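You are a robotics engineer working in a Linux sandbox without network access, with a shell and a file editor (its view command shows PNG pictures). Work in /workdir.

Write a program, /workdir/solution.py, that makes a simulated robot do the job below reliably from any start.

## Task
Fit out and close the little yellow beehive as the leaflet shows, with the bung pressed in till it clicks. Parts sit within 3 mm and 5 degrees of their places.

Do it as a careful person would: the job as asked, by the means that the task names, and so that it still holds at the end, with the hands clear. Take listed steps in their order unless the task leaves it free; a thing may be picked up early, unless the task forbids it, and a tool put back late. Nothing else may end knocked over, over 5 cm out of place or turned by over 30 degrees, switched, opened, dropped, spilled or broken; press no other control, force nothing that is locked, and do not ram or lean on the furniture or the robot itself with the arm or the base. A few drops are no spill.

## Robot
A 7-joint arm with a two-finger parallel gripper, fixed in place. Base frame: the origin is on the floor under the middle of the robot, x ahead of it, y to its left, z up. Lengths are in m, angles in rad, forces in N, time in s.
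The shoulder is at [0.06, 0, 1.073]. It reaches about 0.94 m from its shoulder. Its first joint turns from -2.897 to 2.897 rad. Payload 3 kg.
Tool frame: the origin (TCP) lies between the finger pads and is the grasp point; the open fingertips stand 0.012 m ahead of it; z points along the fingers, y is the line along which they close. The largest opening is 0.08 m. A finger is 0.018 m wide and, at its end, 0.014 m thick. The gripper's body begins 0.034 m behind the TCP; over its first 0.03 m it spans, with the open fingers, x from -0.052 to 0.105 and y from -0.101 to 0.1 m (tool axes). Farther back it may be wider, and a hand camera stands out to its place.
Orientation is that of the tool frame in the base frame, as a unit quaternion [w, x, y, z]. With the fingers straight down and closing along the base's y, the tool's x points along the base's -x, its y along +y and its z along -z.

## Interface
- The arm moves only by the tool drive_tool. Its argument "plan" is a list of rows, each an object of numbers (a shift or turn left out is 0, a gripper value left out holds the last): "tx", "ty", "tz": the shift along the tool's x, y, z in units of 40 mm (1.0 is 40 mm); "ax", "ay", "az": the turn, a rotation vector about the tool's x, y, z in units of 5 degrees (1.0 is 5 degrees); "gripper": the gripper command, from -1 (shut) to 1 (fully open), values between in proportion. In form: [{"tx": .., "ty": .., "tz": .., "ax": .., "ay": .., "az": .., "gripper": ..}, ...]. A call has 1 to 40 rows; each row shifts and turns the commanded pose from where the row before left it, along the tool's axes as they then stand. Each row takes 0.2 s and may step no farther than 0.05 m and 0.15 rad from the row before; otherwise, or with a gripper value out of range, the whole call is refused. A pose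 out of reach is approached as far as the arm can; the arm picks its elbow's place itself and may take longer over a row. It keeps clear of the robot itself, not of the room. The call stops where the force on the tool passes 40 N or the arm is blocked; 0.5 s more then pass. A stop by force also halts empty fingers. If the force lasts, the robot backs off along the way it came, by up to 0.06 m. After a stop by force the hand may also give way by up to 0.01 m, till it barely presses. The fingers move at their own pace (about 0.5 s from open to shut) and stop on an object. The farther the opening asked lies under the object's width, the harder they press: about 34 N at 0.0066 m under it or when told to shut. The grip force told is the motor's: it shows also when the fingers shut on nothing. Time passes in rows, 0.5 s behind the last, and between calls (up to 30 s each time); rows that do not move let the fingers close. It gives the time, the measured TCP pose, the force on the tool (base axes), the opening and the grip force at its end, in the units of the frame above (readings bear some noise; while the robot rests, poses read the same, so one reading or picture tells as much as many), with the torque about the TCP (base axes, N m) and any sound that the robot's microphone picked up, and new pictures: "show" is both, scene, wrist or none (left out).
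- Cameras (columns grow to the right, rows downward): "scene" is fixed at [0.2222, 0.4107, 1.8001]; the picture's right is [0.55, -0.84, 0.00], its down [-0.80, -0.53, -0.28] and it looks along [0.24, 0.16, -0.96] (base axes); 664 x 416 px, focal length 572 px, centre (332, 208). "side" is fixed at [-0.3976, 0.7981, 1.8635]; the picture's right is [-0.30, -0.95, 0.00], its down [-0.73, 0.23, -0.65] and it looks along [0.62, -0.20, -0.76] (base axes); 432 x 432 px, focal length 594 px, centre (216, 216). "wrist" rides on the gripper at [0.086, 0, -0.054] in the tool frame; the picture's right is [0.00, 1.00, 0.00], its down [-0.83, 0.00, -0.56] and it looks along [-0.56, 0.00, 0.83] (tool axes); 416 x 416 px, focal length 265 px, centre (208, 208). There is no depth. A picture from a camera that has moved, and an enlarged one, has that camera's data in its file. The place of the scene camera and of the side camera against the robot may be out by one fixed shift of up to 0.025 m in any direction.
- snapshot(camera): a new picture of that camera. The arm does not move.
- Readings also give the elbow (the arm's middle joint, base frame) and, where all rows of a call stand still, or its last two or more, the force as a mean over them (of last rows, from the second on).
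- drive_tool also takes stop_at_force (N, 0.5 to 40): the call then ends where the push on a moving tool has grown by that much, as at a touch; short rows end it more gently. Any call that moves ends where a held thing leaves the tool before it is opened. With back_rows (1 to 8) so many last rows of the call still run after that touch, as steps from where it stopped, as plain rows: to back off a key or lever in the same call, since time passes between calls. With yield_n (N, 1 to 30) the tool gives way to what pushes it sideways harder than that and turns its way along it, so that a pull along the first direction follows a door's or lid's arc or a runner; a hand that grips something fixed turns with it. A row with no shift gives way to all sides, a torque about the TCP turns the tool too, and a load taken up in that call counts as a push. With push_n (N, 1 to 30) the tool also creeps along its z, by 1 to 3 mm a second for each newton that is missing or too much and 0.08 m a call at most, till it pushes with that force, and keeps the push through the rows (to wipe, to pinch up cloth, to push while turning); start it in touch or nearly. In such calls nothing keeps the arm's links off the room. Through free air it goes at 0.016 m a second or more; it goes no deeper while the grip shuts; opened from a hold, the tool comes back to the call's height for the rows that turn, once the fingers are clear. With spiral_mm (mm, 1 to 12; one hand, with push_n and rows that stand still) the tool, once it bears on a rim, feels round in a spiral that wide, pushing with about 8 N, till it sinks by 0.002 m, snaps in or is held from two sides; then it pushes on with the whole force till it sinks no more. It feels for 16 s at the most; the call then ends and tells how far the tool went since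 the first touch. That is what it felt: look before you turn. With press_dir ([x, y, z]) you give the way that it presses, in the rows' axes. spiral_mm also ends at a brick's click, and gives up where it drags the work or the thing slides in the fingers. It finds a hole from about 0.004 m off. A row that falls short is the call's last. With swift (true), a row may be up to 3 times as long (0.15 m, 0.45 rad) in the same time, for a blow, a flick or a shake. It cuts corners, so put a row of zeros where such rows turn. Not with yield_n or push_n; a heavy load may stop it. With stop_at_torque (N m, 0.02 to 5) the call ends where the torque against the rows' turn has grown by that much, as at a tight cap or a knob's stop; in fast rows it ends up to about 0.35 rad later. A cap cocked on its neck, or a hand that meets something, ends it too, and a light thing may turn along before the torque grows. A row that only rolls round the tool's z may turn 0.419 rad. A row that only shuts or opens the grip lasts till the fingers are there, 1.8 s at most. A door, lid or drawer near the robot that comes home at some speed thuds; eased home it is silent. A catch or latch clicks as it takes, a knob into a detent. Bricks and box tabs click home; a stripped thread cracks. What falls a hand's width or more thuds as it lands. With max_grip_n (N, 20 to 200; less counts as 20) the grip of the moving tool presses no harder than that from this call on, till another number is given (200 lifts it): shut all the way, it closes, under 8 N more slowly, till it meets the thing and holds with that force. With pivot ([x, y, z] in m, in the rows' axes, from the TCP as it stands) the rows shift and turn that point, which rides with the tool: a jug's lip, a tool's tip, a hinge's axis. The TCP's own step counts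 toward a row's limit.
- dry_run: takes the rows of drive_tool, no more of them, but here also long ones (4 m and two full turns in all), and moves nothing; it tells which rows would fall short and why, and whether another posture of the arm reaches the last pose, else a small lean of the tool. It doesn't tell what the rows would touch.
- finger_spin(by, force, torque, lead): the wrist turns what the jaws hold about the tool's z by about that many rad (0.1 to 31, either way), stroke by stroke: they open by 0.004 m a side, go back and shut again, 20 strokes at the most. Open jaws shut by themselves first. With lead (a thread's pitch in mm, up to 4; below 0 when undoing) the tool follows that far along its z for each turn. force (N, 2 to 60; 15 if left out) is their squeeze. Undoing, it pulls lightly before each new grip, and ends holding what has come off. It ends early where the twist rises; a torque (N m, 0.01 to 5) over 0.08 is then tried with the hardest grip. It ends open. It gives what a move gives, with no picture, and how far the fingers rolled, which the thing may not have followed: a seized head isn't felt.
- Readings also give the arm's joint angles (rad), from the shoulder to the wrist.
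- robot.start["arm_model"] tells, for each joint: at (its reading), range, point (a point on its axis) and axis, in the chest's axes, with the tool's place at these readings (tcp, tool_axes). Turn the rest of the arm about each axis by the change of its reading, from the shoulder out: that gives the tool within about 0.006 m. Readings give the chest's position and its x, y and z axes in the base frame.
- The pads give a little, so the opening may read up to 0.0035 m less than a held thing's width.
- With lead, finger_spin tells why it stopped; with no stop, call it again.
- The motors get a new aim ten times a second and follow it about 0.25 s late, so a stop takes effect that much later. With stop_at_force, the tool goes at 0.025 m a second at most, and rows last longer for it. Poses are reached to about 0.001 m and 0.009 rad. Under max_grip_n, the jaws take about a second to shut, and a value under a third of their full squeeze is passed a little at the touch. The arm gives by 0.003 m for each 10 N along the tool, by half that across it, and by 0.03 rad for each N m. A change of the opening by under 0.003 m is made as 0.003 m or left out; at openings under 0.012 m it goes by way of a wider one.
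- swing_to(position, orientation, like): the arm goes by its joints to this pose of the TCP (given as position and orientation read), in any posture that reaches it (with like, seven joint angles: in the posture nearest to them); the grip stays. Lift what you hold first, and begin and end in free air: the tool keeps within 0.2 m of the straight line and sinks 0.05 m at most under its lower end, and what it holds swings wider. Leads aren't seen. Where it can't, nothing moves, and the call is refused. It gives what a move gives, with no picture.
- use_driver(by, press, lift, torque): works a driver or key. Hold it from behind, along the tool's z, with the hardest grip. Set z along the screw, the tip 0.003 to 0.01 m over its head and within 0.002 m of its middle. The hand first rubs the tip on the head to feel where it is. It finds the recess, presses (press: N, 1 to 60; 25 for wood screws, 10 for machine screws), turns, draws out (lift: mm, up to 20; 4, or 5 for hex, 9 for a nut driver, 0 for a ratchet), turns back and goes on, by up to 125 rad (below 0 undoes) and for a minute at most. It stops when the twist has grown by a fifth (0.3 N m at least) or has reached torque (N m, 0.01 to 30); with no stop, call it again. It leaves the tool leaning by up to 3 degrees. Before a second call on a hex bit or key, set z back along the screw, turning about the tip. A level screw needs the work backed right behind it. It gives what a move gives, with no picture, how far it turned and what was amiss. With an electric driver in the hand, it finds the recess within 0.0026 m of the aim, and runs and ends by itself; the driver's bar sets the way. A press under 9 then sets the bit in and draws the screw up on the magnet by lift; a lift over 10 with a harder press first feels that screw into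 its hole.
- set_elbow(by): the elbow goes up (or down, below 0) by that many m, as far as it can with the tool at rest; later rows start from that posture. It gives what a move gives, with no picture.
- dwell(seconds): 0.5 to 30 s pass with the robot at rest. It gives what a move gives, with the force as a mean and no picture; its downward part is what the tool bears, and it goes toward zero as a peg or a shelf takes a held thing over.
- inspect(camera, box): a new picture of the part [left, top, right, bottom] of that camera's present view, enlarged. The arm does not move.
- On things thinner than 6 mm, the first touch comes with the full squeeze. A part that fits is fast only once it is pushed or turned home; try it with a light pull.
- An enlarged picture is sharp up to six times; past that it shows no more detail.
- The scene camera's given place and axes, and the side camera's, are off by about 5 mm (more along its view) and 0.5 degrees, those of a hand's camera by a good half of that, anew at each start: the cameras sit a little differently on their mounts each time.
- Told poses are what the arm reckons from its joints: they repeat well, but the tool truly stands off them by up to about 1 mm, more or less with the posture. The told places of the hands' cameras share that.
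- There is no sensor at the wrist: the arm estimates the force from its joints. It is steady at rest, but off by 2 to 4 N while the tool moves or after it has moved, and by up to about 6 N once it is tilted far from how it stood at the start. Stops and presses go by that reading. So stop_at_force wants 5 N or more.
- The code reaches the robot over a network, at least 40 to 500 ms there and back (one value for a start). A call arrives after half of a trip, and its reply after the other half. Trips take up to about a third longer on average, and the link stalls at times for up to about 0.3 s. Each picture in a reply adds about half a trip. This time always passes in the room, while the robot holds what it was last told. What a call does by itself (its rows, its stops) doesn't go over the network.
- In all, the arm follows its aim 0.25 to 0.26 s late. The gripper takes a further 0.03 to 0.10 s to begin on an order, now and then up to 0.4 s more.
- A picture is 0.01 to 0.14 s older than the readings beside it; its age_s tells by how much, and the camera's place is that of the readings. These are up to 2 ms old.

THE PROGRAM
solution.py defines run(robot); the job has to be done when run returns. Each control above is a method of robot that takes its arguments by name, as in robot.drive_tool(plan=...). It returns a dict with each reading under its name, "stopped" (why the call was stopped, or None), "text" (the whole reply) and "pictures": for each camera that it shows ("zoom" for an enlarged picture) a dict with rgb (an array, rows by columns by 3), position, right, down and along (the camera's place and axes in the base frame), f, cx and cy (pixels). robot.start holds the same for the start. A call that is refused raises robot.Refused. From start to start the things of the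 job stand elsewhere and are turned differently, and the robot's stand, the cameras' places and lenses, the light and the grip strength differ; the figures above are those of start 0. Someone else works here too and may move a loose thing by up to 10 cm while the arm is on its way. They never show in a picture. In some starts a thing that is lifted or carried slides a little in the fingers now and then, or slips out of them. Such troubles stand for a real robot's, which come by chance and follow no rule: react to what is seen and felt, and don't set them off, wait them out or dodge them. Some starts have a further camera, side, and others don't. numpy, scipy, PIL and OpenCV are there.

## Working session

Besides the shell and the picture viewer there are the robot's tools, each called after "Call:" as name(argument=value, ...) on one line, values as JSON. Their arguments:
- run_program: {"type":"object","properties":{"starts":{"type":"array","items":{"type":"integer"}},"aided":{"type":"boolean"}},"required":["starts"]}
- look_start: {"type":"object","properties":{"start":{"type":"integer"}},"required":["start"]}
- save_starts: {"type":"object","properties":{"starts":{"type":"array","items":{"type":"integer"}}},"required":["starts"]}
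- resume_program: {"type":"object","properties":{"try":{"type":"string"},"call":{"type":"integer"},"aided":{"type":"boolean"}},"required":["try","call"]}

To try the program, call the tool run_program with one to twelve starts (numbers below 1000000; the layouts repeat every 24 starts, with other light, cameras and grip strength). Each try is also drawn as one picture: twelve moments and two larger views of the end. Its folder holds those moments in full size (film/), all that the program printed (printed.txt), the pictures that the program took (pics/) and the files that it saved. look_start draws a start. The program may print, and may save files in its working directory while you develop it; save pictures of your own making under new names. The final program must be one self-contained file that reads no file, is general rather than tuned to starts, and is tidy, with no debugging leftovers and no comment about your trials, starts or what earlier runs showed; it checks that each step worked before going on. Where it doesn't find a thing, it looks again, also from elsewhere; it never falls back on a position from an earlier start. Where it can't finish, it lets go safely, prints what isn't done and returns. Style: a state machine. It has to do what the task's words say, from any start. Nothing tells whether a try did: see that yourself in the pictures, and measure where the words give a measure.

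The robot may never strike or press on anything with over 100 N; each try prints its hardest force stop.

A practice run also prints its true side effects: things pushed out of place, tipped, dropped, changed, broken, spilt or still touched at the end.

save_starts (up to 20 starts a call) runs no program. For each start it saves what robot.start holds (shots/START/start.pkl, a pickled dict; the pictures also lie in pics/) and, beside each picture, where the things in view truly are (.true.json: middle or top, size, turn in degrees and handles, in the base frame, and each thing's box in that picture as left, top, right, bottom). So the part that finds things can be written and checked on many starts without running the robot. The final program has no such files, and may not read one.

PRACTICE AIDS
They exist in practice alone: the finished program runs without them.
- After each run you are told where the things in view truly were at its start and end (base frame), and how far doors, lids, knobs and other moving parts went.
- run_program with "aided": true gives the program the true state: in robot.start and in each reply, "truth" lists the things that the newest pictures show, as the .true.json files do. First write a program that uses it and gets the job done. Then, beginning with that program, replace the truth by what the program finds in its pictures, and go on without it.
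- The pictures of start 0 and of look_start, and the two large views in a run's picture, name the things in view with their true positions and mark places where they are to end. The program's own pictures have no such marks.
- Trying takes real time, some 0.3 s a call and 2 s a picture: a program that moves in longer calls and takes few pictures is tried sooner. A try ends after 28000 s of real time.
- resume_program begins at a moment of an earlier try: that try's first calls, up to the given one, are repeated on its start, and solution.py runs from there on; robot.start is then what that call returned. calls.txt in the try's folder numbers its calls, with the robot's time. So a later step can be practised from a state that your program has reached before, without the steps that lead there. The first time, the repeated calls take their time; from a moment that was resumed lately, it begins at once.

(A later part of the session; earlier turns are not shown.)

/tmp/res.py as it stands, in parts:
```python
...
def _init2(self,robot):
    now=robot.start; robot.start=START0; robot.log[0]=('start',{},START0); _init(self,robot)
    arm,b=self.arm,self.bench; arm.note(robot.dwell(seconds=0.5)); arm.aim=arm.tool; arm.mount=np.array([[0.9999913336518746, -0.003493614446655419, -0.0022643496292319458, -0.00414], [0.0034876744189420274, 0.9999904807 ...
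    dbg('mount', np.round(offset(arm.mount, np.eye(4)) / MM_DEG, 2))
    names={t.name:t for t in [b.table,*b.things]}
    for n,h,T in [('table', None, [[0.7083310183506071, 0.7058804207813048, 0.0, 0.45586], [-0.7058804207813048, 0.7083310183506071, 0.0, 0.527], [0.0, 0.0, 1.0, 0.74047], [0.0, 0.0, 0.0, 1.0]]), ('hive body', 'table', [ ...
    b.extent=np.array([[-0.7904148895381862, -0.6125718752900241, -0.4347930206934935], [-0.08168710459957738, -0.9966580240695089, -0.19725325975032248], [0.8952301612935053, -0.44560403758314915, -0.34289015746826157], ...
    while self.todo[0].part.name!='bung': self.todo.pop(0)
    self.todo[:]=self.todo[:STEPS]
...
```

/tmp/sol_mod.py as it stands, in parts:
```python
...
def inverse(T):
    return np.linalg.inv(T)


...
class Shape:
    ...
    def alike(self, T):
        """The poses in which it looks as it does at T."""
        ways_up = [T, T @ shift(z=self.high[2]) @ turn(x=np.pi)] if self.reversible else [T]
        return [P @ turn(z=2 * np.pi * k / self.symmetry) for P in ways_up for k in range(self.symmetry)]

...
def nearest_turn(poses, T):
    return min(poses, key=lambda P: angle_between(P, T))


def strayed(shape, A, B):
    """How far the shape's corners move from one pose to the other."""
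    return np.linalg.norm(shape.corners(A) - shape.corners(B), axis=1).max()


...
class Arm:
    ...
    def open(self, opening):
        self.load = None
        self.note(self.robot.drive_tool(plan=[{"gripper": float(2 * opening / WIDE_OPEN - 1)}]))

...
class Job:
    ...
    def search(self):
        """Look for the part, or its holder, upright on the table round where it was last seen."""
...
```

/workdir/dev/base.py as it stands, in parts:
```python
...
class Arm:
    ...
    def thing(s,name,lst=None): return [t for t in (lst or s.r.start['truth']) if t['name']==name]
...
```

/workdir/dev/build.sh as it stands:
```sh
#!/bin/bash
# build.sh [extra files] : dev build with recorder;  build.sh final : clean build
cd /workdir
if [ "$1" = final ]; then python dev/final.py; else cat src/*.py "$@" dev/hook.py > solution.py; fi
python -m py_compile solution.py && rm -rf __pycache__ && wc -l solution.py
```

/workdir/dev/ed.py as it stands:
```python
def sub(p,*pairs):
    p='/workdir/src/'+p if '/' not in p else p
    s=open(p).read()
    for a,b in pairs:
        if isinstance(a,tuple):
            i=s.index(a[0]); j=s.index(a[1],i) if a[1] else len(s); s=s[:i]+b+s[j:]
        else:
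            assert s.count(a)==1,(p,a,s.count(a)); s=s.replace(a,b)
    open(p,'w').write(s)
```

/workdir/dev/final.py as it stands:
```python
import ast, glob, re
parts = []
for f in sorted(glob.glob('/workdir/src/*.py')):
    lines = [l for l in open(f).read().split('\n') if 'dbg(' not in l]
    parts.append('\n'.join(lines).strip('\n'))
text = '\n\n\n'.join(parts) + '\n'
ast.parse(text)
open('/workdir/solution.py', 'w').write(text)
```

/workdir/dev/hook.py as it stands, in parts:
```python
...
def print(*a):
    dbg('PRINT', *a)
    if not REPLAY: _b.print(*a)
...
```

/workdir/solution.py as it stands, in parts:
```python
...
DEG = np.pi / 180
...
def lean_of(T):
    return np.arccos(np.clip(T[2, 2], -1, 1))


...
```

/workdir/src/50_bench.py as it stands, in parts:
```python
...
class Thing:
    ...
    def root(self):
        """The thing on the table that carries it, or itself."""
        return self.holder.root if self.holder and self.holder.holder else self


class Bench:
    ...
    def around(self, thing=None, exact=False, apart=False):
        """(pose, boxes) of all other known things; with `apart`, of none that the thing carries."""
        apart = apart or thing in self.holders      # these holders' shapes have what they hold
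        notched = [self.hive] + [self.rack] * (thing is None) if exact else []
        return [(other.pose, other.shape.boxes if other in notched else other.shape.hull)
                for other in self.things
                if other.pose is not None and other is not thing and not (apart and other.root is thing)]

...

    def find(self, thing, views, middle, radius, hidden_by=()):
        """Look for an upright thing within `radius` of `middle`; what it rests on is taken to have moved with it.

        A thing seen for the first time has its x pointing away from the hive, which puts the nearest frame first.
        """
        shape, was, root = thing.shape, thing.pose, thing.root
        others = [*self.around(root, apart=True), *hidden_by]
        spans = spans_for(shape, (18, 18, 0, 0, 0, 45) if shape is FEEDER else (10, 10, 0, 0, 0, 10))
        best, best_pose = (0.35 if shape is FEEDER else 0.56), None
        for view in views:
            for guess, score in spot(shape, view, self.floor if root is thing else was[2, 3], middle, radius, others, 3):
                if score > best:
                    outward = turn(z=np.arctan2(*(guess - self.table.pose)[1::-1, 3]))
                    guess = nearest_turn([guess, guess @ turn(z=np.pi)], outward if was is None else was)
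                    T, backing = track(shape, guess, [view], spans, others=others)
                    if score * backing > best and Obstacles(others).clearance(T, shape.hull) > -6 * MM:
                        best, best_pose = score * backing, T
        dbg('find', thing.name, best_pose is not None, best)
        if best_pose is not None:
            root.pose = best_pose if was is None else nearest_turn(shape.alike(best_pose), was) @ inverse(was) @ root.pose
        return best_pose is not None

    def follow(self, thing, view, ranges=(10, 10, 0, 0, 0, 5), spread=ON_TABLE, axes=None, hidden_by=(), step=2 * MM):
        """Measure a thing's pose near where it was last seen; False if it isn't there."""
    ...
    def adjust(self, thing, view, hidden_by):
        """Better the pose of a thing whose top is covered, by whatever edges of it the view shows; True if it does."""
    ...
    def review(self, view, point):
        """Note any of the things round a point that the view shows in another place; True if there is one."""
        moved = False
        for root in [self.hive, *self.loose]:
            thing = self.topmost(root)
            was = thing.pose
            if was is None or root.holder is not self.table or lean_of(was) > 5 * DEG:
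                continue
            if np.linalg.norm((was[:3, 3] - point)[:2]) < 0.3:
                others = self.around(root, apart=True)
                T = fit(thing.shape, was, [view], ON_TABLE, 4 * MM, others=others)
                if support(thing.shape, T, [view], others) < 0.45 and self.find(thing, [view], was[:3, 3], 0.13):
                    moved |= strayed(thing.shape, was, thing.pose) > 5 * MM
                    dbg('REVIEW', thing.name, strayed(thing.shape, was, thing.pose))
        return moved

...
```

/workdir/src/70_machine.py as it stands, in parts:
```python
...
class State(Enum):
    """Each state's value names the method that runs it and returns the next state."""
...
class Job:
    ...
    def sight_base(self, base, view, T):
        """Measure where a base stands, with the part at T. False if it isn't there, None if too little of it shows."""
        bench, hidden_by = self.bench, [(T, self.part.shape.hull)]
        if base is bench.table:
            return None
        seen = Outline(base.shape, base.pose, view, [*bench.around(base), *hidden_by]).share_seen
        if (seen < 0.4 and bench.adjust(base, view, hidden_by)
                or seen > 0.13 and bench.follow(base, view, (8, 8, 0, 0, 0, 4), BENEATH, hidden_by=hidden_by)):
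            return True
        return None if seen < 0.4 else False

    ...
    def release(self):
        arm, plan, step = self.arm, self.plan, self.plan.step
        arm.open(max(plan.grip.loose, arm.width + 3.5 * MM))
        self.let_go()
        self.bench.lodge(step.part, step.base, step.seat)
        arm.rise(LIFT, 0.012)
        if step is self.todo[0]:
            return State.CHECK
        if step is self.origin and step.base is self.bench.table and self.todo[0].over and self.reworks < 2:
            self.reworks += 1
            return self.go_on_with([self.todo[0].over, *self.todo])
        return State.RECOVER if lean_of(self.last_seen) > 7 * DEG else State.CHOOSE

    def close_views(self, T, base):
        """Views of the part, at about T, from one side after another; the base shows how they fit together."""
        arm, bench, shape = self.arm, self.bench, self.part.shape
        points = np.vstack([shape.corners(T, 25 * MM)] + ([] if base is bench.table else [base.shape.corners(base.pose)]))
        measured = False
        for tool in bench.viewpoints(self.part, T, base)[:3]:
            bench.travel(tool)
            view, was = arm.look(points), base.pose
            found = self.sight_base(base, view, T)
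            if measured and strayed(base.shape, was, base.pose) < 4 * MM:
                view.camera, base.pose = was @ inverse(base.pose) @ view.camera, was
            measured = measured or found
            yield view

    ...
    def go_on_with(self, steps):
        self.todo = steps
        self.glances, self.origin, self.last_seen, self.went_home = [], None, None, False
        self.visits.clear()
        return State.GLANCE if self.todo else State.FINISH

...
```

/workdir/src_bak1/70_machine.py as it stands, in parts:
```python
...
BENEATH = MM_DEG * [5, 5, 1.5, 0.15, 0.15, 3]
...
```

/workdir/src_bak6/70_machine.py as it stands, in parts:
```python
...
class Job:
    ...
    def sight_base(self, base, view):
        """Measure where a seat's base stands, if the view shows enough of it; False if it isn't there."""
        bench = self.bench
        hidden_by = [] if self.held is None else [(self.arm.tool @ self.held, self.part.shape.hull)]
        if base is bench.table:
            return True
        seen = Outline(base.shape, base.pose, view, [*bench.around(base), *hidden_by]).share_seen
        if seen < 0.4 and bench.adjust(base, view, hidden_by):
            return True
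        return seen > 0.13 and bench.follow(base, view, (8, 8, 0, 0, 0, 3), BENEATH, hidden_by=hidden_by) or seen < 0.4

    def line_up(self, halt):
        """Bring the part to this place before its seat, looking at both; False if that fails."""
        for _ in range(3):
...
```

View /workdir/runs/049_start111/film.png

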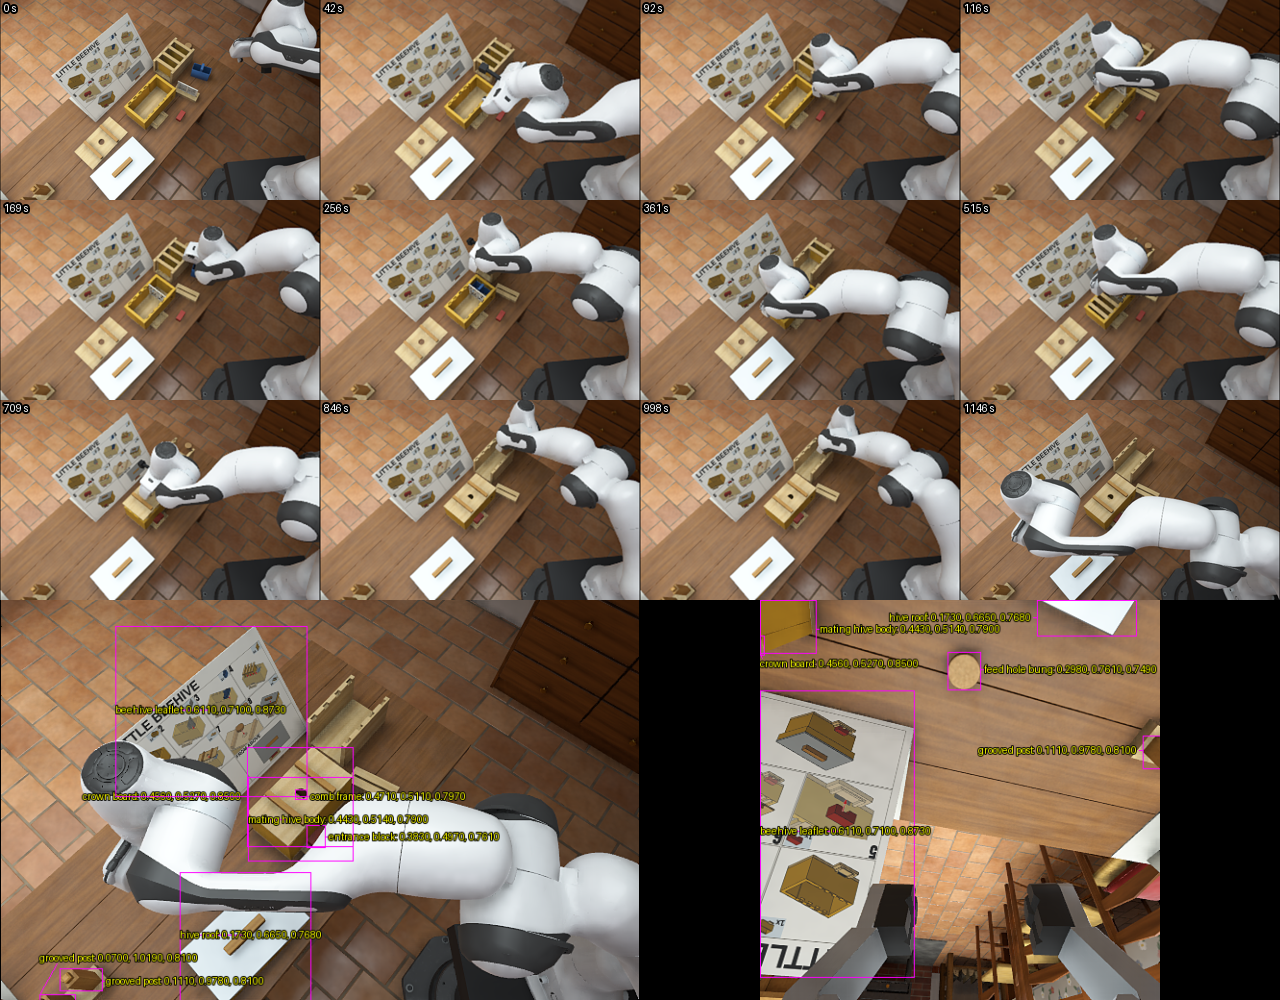

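```bash
cd /workdir/dev; python - <<'E'
from ed import sub
sub('70_machine.py',
(('''        if step is self.origin and step.base is self.bench.table''','''    def close_views('''),
'''        if lean_of(self.last_seen) > 7 * DEG:
            return State.RECOVER
        if step is self.origin and step.base is self.bench.table and self.todo[0].over and self.reworks < 2:
            self.reworks += 1
            return self.go_on_with([self.todo[0].over, *self.todo])
        return State.GLANCE if step is self.origin else State.CHOOSE

'''))
E
STEPS=3 python mkres.py 042_start111 393; ./build.sh /tmp/res.py; cp ../solution.py /tmp/solA.py
# second test: the state just after the click, with the hive where it was measured before
STEPS=2 python mkres.py 042_start111 393; sed -i "s/while self.todo\[0\].part.name!='bung'/while not self.todo[0].again/; s/    b.extent=/    b.lodge(b.bung,b.board,np.eye(4)); b.extent=/" /tmp/res.py; ./build.sh /tmp/res.py
```

```text
bung
2422 solution.py
bung
2422 solution.py
```

Call:
resume_program(try="042_start111", call=432)

```text
start 111: the program ran to its end; ended at 1004 s after 98 calls; force stops 1, the hardest at 40 N; side effects: none; picture: runs/050_start111/film.png
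truly, at the start (base frame, m): comb frame middle [0.625, 0.445, 0.797], turned -44.0 degrees; comb frame middle [0.658, 0.412, 0.797], turned -44.0 degrees; comb frame middle [0.692, 0.38, 0.797], turned -44.0 degrees; comb frame middle [0.726, 0.347, 0.797], turned -44.0 degrees; queen excluder middle [0.506, 0.35, 0.789], turned -34.0 degrees; bee feeder middle [0.606, 0.265, 0.784], turned -26.0 degrees; entrance block middle [0.39, 0.392, 0.751], turned 141.0 degrees; crown board middle [0.299, 0.763, 0.75], turned -45.0 degrees; hive roof middle [0.173, 0.665, 0.768], turned -50.0 degrees; feed hole bung middle [0.789, 0.302, 0.749], turned -175.0 degrees; excluder holder middle [0.508, 0.349, 0.751], turned -34.0 degrees; frame holder middle [0.675, 0.396, 0.79], turned -44.0 degrees
truly, at the end (base frame, m): entrance block middle [0.386, 0.496, 0.761], turned 134.0 degrees; crown board middle [0.459, 0.525, 0.85], turned -46.0 degrees; hive roof middle [0.46, 0.525, 0.858], turned -45.0 degrees; feed hole bung middle [0.459, 0.525, 0.849], turned -175.0 degrees; mating hive body middle [0.446, 0.513, 0.79], turned -46.0 degrees; beehive leaflet middle [0.611, 0.71, 0.873], turned -45.0 degrees; frame holder middle [0.675, 0.396, 0.79], turned -44.0 degrees; excluder holder middle [0.507, 0.349, 0.751], turned -34.0 degrees
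```

```bash
cd /workdir/dev; grep -v "STATE\|cand\|travel\|HUNT\|singly\|find\|LOCATE\|STOP stopped in row [0-9]*: the force on the tool changed" ../runs/050_start111/log.txt | cut -c1-150 | head -120
```

```text
[1] mount [-4.14  0.62  7.91  0.15 -0.13  0.2 ]
[1] == FIND_HIVE crown board
[1] == GLANCE crown board
[6] REVIEW crown board 0.011
[9] == CHECK crown board
[11] adjust hive body 0.266 [-0.8  0.4 -0.  -0.   0.  -0.2]
[11] far hive body 0.843 [ 4.8 -0.9 -1.3 -0.  -0.1 -4.8] 0.425
[11] follow hive body 0.843 [ 4.8 -0.9 -1.3 -0.  -0.1 -4.8] seen 0.302
[11] CHECK crown board 0.886 [-3.5 -0.1 -0.1  0.1 -0.2  4.2] rival 0.630 [ 0.3  4.4  6.   6.6 -0.7  0. ]
[13] adjust hive body 0.741 [-0.2  0.5 -0.3  0.  -0.  -0.1]
[13] CHECK crown board 0.958 [-3.7  0.3 -0.3 -0.  -0.2  4.7] rival 0.958 [-3.7  0.3 -0.5 -0.1 -0.2  4.7]
[16] adjust hive body 0.947 [ 0.7  0.  -0.5 -0.  -0.  -0.2]
[16] CHECK crown board 0.958 [-3.7  0.3 -0.4 -0.1 -0.1  4.8] rival 0.957 [-3.7  0.3 -0.4 -0.2 -0.1  4.8]
[16] OFFSEAT!
[16] == CHOOSE crown board
[16] plan 0.030 [49.  -0.4 19.6] tilt 4 entry [ 0.  0.  0. -0. -0.  0.] drop 0.000
[20] follow crown board 0.938 [-0.3  0.2 -0.1 -0.  -0.  -0. ] seen 0.620
[20] == GRASP crown board
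[22] follow crown board 0.964 [-0.  -0.   0.3 -0.  -0.  -0. ] seen 0.479
[29] at grasp [-0.19 -0.25  0.18 -0.09  0.25 -0.09] [-1.4  0.1  3.1]
[30] shut 13.600 [-0.27 -0.18  0.18 -0.09  0.25 -0.09] [-1.3  0.2  3.2]
[31] == CARRY crown board
[31] == INSERT crown board
[33] held 0.785 [-0.  -0.1 -0.2  0.2 -0.2  0. ]
[33] adjust hive body 0.960 [-0.4  0.1 -0.1  0.  -0.  -0.1]
[43] mouth True [-0.8 -0.3  3.9 -0.1  0.1  0. ]
[44] down False [-0.4 -0.  -0.2 -0.   0.  -0.1] [-1.  -0.2  2.9]
[44] == RELEASE crown board
[46] == CHECK crown board
[48] adjust hive body 0.771 [ 0.5 -0.2 -0.1 -0.1 -0.   0. ]
[48] CHECK crown board 0.987 [-0.3 -0.3 -0.2 -0.1 -0.2 -0. ] rival 0.987 [-0.4 -0.2 -0.6 -0.2 -0.1  0. ]
[48] == GLANCE roof
[54] == CHOOSE roof
[54] plan 0.468 [-0.8  0.  51.1] tilt 8 entry [0. 0. 0. 0. 0. 0.] drop 0.000
[58] follow roof 1.000 [-0.6  0.3 -0.1  0.   0.   0.1] seen 0.745
[58] == GRASP roof
[60] follow roof 0.837 [1.2 0.1 0.2 0.  0.  0.1] seen 0.594
[69] at grasp [-0.03  0.24 -0.19  0.22 -0.16 -0.11] [-1.  -0.4  1. ]
[70] shut 20.000 [-0.1   0.31 -0.2   0.11 -0.11  0.03] [-1.8  0.1  1.9]
[71] == CARRY roof
[74] == INSERT roof
[76] held 0.719 [ 1.   0.  -0.3  0.1 -0.6  0. ]
[76] adjust hive body 0.000 [0. 0. 0. 0. 0. 0.]
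[91] mouth True [-0.4  0.7  3.2  0.1  0.   0.3]
[92] down False [ 0.1  0.4 -0.5  0.1  0.   0.3] [-0.3  0.3 -0.8]
[92] == RELEASE roof
[94] == CHECK roof
[96] adjust hive body 0.681 [ 0.1 -0.1 -0.1  0.  -0.   0. ]
[96] follow hive body 0.705 [ 0.1 -0.1 -0.3  0.  -0.   0. ] seen 0.198
[96] CHECK roof 0.804 [ 1.6  0.1 -0.2 -0.1 -0.3  0.2] rival 0.971 [ 0.8  1.4 -2.3  0.3 -0.2  0.3]
[98] adjust hive body 0.973 [ 0.6  0.1 -0.1  0.  -0.  -0.2]
[98] CHECK roof 0.866 [ 0.3  0.2 -0.5 -0.2  0.   0.4] rival 0.896 [ 0.9  0.4 -0.8 -0.1  0.   0.4]
[98] == FINISH 
[98] cpu 16.951
```

```bash
cd /workdir/dev; python - <<'E'
from ed import sub
sub('70_machine.py',
(('''        if (seen < 0.4 and bench.adjust(base, view, hidden_by)''','''        return None if seen < 0.4 else False'''),
'''        if seen < 0.4 and bench.adjust(base, view, hidden_by):
            return True
        for least, ranges in ((0.13, (8, 8, 0, 0, 0, 3)), (0.25, (16, 16, 0, 0, 0, 9))):
            if seen > least and bench.follow(base, view, ranges, BENEATH, hidden_by=hidden_by):
                return True
'''))
sub('50_bench.py',
('''    def find(self, thing, views, middle, radius, hidden_by=()):
        """Look for an upright thing within `radius` of `middle`; what it rests on is taken to have moved with it.
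''','''    def find(self, thing, views, middle, radius):
        """Look for an upright thing within `radius` of `middle`. If it has moved far, so has what it rests on.
'''),
('''        others = [*self.around(root, apart=True), *hidden_by]
        spans''','''        others = self.around(root, apart=True)
        spans'''),
(('''        if best_pose is not None:
            root.pose''','''        return best_pose is not None'''),
'''        if best_pose is not None and was is None:
            thing.pose = best_pose
        elif best_pose is not None:
            T = nearest_turn(shape.alike(best_pose), was)
            moved = root if strayed(shape, T, was) > 0.03 else thing
            moved.pose = T @ inverse(was) @ moved.pose
'''))
E
grep -n "\.find(" ../src/*.py | cut -c1-160; ./rng 042_start102 585 690 130 | grep -v "cand\|singly\|HUNT"; ./rng 042_start103 765 833 130 | grep -v "cand\|singly\|HUNT"
```

```text
../src/50_bench.py:146:                if support(thing.shape, T, [view], others) < 0.45 and self.find(thing, [view], was[:3, 3], 0.13):
../src/70_machine.py:151:                    bench.find(thing, views if count == 3 else views[-1:], bench.table.pose[:3, 3], 0.6)
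../src/70_machine.py:488:            if bench.find(thing, [self.overview(was[:3, 3])], was[:3, 3], 0.3):
../src/70_machine.py:538:                if bench.find(thing, [self.overview(point)], point, 0.3):
[588] shut 20.200 [-0.01 0.38 -0.17 0.16 0.24 -0.43] [0.1 0.6 3.6]
[590] STOP stopped in row 5: the held thing left the tool; the commanded pose is now the measured one [0.0973, 0.6629, 0.8474] [-0
[590] SLIPPED [-249. -106. 56.]
[590] == SLIPPED roof
[591] == RECOVER roof
[605] FOUND! 0.716 0.226 [-247.3 -108.8 -1.1 -0.6 0.1 177.3] middle [0.0971 0.6593 0.7677] lean 0.323
[605] == CHOOSE roof
[605] plan 0.478 [-0.8 0 51.1] tilt 8 entry [0. 0 0. 0 0. 0.] drop 0.000
[607] find crown board False 0.560
[609] follow roof 0.967 [-0.2 0.6 -0.1 0 0 0.2] seen 0.739
[611] follow roof 0.856 [ 0.6 0.3 0.4 0 0 0 ] seen 0.609
[621] shut 20.200 [0.1 0.36 0.2 0.04 0.02 0.02] [-1.4 0 0.1]
[627] HELD1 0.835 [ 1.9 0 -0.3 0 -1. 0.1]
[627] adjust hive body 0.000 [0 0 0 0 0 0.]
[641] mouth True [ 0.3 0 3. -0.2 0 -0.3]
[642] down False [ 0.3 0.1 -0.7 0 0 -0.3] [1.1 0.3 1.7]
[646] adjust hive body 0.658 [-0.1 0.3 -0.2 0 0 0 ]
[646] follow hive body 0.724 [-0.1 0.3 -0.2 0 0 0 ] seen 0.198
[646] CHECK roof 0.845 [ 2.1 -0.1 -0.1 -0.1 -0.1 -0.2] rival 0.976 [ 1.9 0.8 -1.4 0.2 -0.1 -0.2]
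[649] adjust hive body 0.990 [0 -0.4 0.2 0 0 0. ]
[649] CHECK roof 0.880 [ 1.7 0.2 -0.7 -0.2 0.1 -0.1] rival 0.980 [ 2.1 0.4 -1.2 0 0. -0.1]
[651] adjust hive body 0.600 [-0.7 -0.6 0 0 0 0.1]
[651] CHECK roof 0.835 [ 1.6 0 -0.8 -0.3 0.1 -0.2] rival 0.888 [ 2.1 -0.1 -1. -0.5 0.1 -0.2]
[651] OFFSEAT!
[651] == CHOOSE roof
[651] plan 0.376 [-0.8 0 51.1] tilt 8 entry [0. 0 0. 0 0. 0.] drop 0.000
[653] find crown board False 0.560
[653] find frame holder False 0.560
[653] find excluder holder False 0.560
[655] follow roof 0.978 [ 0.6 -0.2 0.5 0 0 0 ] seen 0.682
[657] follow roof 0.955 [-0.3 -0.3 0.2 0 0 0.2] seen 0.606
[665] shut 20.200 [-0.14 0.17 0.15 0.07 0.18 0.06] [-0.9 -0.3 2.3]
[668] HELD1 0.780 [ 1. 0 -0.8 0 -0.5 0 ]
[668] adjust hive body 0.000 [ 0 0 0 0. 0 0.]
[679] mouth True [-0.2 -0.4 3.4 -0.3 0 -0.2]
[680] down False [-0.2 0.3 -1. -0.1 -0.1 -0.1] [-1.8 0.4 2.6]
[684] adjust hive body 0.651 [-0.5 0.4 -0.2 0 0 -0.2]
[684] follow hive body 0.667 [-0.5 0.4 -0.3 0 0 -0.2] seen 0.198
[684] CHECK roof 0.739 [-0.4 -0.3 -0.1 -0.1 0.2 0.2] rival 0.991 [ 0.3 1. -2.1 0.2 0 0.2]
[684] == FINISH 
[684] cpu 171.837

[765] shut 20.000 [-0.89 0.11 -0.06 -0.03 0.04 0.48] [-0.1 1.2 0 ]
[771] HELD1 0.524 [ 0.8 0.1 0.1 0.1 -1. 0 ]
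[771] adjust hive body 0.000 [ 0 0 0 0 0. 0.]
[782] mouth True [-0.4 0.2 2.9 0.3 0.3 -0.4]
[783] down False [0 0.1 -0.6 0 0 -0.5] [-0.4 1.1 -2.7]
[787] adjust hive body 0.705 [-0.5 0.3 -0.1 0 0 0.1]
[787] CHECK roof 0.759 [ 2.6 -0.7 -0.2 -0.1 -0.2 -0.4] rival 0.921 [ 1.8 0.7 -2.1 0.5 0 -0.3]
[790] adjust hive body 0.976 [ 0.7 -0.4 0.1 0 0 -0.1]
[790] CHECK roof 0.826 [ 2.4 -0.3 -0.7 -0.1 -0.1 -0.3] rival 0.933 [ 2.1 0.1 -1.3 0.2 -0.1 -0.3]
[792] adjust hive body 0.524 [ 0.6 -1.1 -0.1 0 0 0. ]
[792] CHECK roof 0.883 [ 1.9 -0.7 -1. -0.4 -0.4 -0.3] rival 0.901 [ 1.8 -0.8 -1.3 -0.5 -0.4 -0.3]
[792] OFFSEAT!
[792] == CHOOSE roof
[792] plan 0.312 [-0.8 0 51.1] tilt 8 entry [0. 0 0. 0 0. 0.] drop 0.000
[794] find crown board False 0.560
[794] find frame holder False 0.560
[794] find excluder holder False 0.560
[796] follow roof 0.941 [-0.9 0.4 0 0. 0 -0.1] seen 0.667
[798] follow roof 0.883 [-0.8 -0.1 0 0 0. 0.1] seen 0.600
[809] shut 20.000 [ 0.1 -0.53 0.26 0.25 -0.1 0.42] [-0.3 1.4 0.3]
[812] HELD1 0.668 [ 1. 0 -1. 0.1 -0.5 0 ]
[812] adjust hive body 0.000 [ 0 0. 0 0. 0 -0.]
[827] mouth True [ 0.2 -0.3 3.2 0.1 0.2 -0.6]
[828] down False [0 0.6 -1.2 -0.1 -0.1 -0.8] [ 0.7 1.2 -2.3]
[832] adjust hive body 0.683 [ 1.7 -0.2 -0.2 0 0 0 ]
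[832] follow hive body 0.786 [ 1.7 -0.2 -0.3 0 0 0 ] seen 0.198
[832] CHECK roof 0.734 [ 0.6 0.7 -0.1 -0.1 -0.3 -0.3] rival 0.939 [-0.1 1.9 -2. 0.3 -0.1 -0.3]
[832] == FINISH 
[832] cpu 410.027
```

```bash
cd /workdir/dev; grep "plan\|FOUND\|SLIPPED \[\|SHOVE\|== SEARCH\|down \|shut\|HELD1" ../runs/042_start103/log.txt | awk -F'[][]' '$2>=310 && $2<=650' | cut -c1-190
```

```text
[319] plan 3.407 [-0.  -7.7 27. ] tilt 16 entry [ 0.  0.  0. -0. -0. -0.] drop 0.000
[332] shut 48.900 [-0.18 -0.12  0.22  0.12  0.23 -0.06] [0.4 0.8 0.5]
[335] SLIPPED [ 12. -91. 105.]
[349] FOUND! 0.922 0.855 [  19.9 -153.9   21.8  -18.8 -178.6   -0.2] middle [0.3969 0.2976 0.7509] lean 179.620
[349] plan 6.478 [0.  7.8 1.1] tilt -12 entry [ 0.  0.  0.  0. -0.  0.] drop 0.000 STAGING [ 261. -161.   11.   69.  -69.  -69.] lean 112.500
[364] shut 49.400 [-0.02 -0.21  0.17  0.02  0.1   0.08] [-0.1  1.5  0. ]
[372] HELD1 0.659 [-2.6  0.   1.5  0.  -0.2 -0.2]
[384] down False [ 0.2 -0.2  0.5  0.1  0.1 -0.2] [-1.7  0.7  1.5]
[400] FOUND! 0.860 0.291 [ 272.3 -161.1   11.9  -69.3  -70.    69.5] middle [0.5628 0.1219 0.752 ] lean 90.395
[400] plan 5.872 [ 0.  10.5 19. ] tilt 30 entry [ 0.  0.  0.  0. -0.  0.] drop 0.000 STAGING [  50. -150.   -0.    0.   -0.   45.] lean 30.000
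[417] shut 49.100 [ 0.39 -0.19  0.29 -0.04 -0.17  0.06] [-0.3  2.6 -1.6]
[435] down False [ 0.4  0.8  0.3  0.  -0.2  0.1] [1.3 0.8 0.8]
[450] FOUND! 0.904 0.976 [  59.2 -159.1   -0.7   -0.3   -0.6   45.1] middle [0.421  0.2662 0.7504] lean 0.679
[450] plan 4.030 [-0.  -6.1 23.4] tilt 19 entry [-0. -0.  0.  0. -0.  0.] drop 0.000
[456] == SEARCH entrance block
[460] plan 3.102 [-18.4   0.   21.6] tilt 24 entry [ 0. -0. -0. -0. -0.  0.] drop 0.000 STAGING [  -0. -150.   -0.    0.   -0.  135.] lean 0.000
[473] shut 23.500 [0.13 0.15 0.12 0.1  0.01 0.31] [0.5 1.3 0.8]
[492] down False [-0.9  0.6  0.3  0.2  0.1 -0.2] [0.  2.3 0. ]
[494] plan 3.566 [-0.  -9.7 27. ] tilt 16 entry [ 0. -0.  0. -0. -0. -0.] drop 0.000
[512] shut 48.900 [ 0.07  0.36 -0.49  0.16 -0.02  0.26] [-0.3  2.1 -0.2]
[515] SLIPPED [ -17. -105.   85.]
[529] FOUND! 0.874 0.919 [   1.3 -140.3   11.6   89.9   12.7   12.9] middle [0.3882 0.3106 0.7516] lean 90.423
[529] plan 6.112 [ 0.  11.  17.4] tilt -6 entry [ 0.  0.  0.  0. -0.  0.] drop 0.000 STAGING [ 250. -100.   -0.    0.   -0.   45.] lean 30.000
[542] shut 49.400 [-0.19 -0.24 -0.39  0.15  0.07  0.17] [ 0.7  1.7 -1. ]
[561] down False [-0.3 -0.2  0.1 -0.1  0.  -0. ] [1.1 0.3 0.5]
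[579] FOUND! 0.918 0.580 [ 257.1 -106.5   -0.6    0.6   -0.1 -134.9] middle [0.5983 0.1636 0.7504] lean 0.501
[579] plan 3.393 [-0.  -7.7 27. ] tilt 16 entry [ 0.  0.  0. -0. -0. -0.] drop 0.000
[593] shut 48.900 [ 0.17 -0.1  -0.28 -0.12  0.03  0.24] [ 0.3  0.5 -0.2]
[601] HELD1 0.926 [ 1.5  0.   4.4  0.1 -0.1 -0. ]
[615] down False [-0.   0.4  2.9  0.   0.1 -0.3] [-0.5  2.5 -1. ]
[633] down False [ 0.2  0.1  0.2  0.3 -0.2 -0.3] [0.1 0.3 1.3]
[644] plan 0.223 [-49.   -0.4  19.6] tilt 4 entry [ 0.  0.  0. -0. -0.  0.] drop 0.000
```

```bash
cd /workdir/dev; cat > /tmp/x.py <<'E'
import glob,re,numpy as np
for name in ('roof','crown board','feeder'):
  print(name); A=[]
  for f in sorted(glob.glob('/workdir/runs/0[34]*/log.txt')):
    t=open(f).read()
    m=re.search(r'CHECK %s (\S+) \[([^\]]*)\] rival (\S+) \[([^\]]*)\]'%name,t)
    if not m or f<'/workdir/runs/035': continue
    fo=re.findall(r'follow %s \S+ \[([^\]]*)\]'%name,t[:m.start()])[-1]
    A.append([*map(float,m[2].split()[:2]),float(m[2].split()[5]),*map(float,m[4].split()[:3]),*map(float,fo.split()[:2])])
  A=np.array(A); np.set_printoptions(precision=2,suppress=True,linewidth=150); print(len(A),np.median(A,0),A.std(0)); print(np.sort(np.hypot(A[:,0],A[:,1])))
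  if name=='roof': print(A[:,[0,3,6]].T)
E
python /tmp/x.py
```

```text
roof
28 [ 0.4   0.4  -0.2   0.05  0.75 -0.75  0.1   0.1 ] [1.12 0.96 0.51 1.26 1.04 1.68 0.7  0.19]
[0.51 0.54 0.54 0.6  0.6  0.71 0.71 0.71 0.81 0.89 1.04 1.1  1.12 1.2  1.2  1.24 1.34 1.36 1.49 1.7  1.72 1.73 2.1  2.21 2.44 2.69 3.05 3.76]
[[ 2.1  0.7  0.8  0.5  0.1 -0.8 -0.7 -0.7  1.2  2.  -1.  -0.   0.3  1.3  1.4 -0.2  2.  -0.   1.7  0.1  1.   0.5  2.1  2.6  0.2 -1.1 -0.6 -1.8]
 [ 2.  -0.   0.1 -0.2  0.3 -1.3 -0.7 -0.7  1.2  2.2 -1.  -0.1  0.   0.8  1.  -0.6  2.6  0.1  1.2 -0.   1.1  0.3  1.9  1.8  0.  -1.4 -0.6 -3.4]
 [ 0.6 -0.6  0.3  0.5 -0.3 -0.5 -2.  -0.2  0.1  0.6 -0.5  0.1  0.   0.1  1.3  0.   0.6  0.1  1.4  1.3  0.4  0.7  0.6  1.3  0.  -0.2 -0.3  0.7]]
crown board
33 [ 0.2  0.2  0.1  0.2  0.4 -0.1  0.1  0. ] [0.73 0.64 0.43 0.7  0.61 0.54 0.24 0.25]
[0.22 0.32 0.41 0.45 0.45 0.5  0.51 0.54 0.54 0.57 0.6  0.61 0.63 0.73 0.76 0.76 0.8  0.81 0.89 0.89 0.95 1.   1.06 1.2  1.2  1.22 1.24 1.35 1.63
 1.65 1.7  1.8  2.26]
feeder
38 [ 0.   -0.1  -0.05  0.55 -0.65  1.1   0.    0.  ] [0.48 0.51 0.24 1.37 2.62 2.39 0.19 0.16]
[0.1  0.1  0.2  0.2  0.22 0.22 0.22 0.22 0.28 0.28 0.4  0.4  0.41 0.45 0.5  0.5  0.5  0.5  0.5  0.54 0.58 0.64 0.67 0.67 0.81 0.82 0.85 0.85 0.86
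 0.95 1.   1.03 1.1  1.1  1.1  1.12 1.14 1.36]
```

```bash
cd /workdir && dev/build.sh && python -c "import ast;ast.parse(open('solution.py').read())" && wc solution.py && cat dev/build.sh && ls
```

```text
2412 solution.py
  2412  16055 129160 solution.py
#!/bin/bash
# build.sh [extra files] : dev build with recorder;  build.sh final : clean build
cd /workdir
if [ "$1" = final ]; then python dev/final.py; else cat src/*.py "$@" dev/hook.py > solution.py; fi
python -m py_compile solution.py && rm -rf __pycache__ && wc -l solution.py
dev
pics
runs
shots
solution.py
src
src_bak1
src_bak2
src_bak3
src_bak4
src_bak5
src_bak6
start0
```

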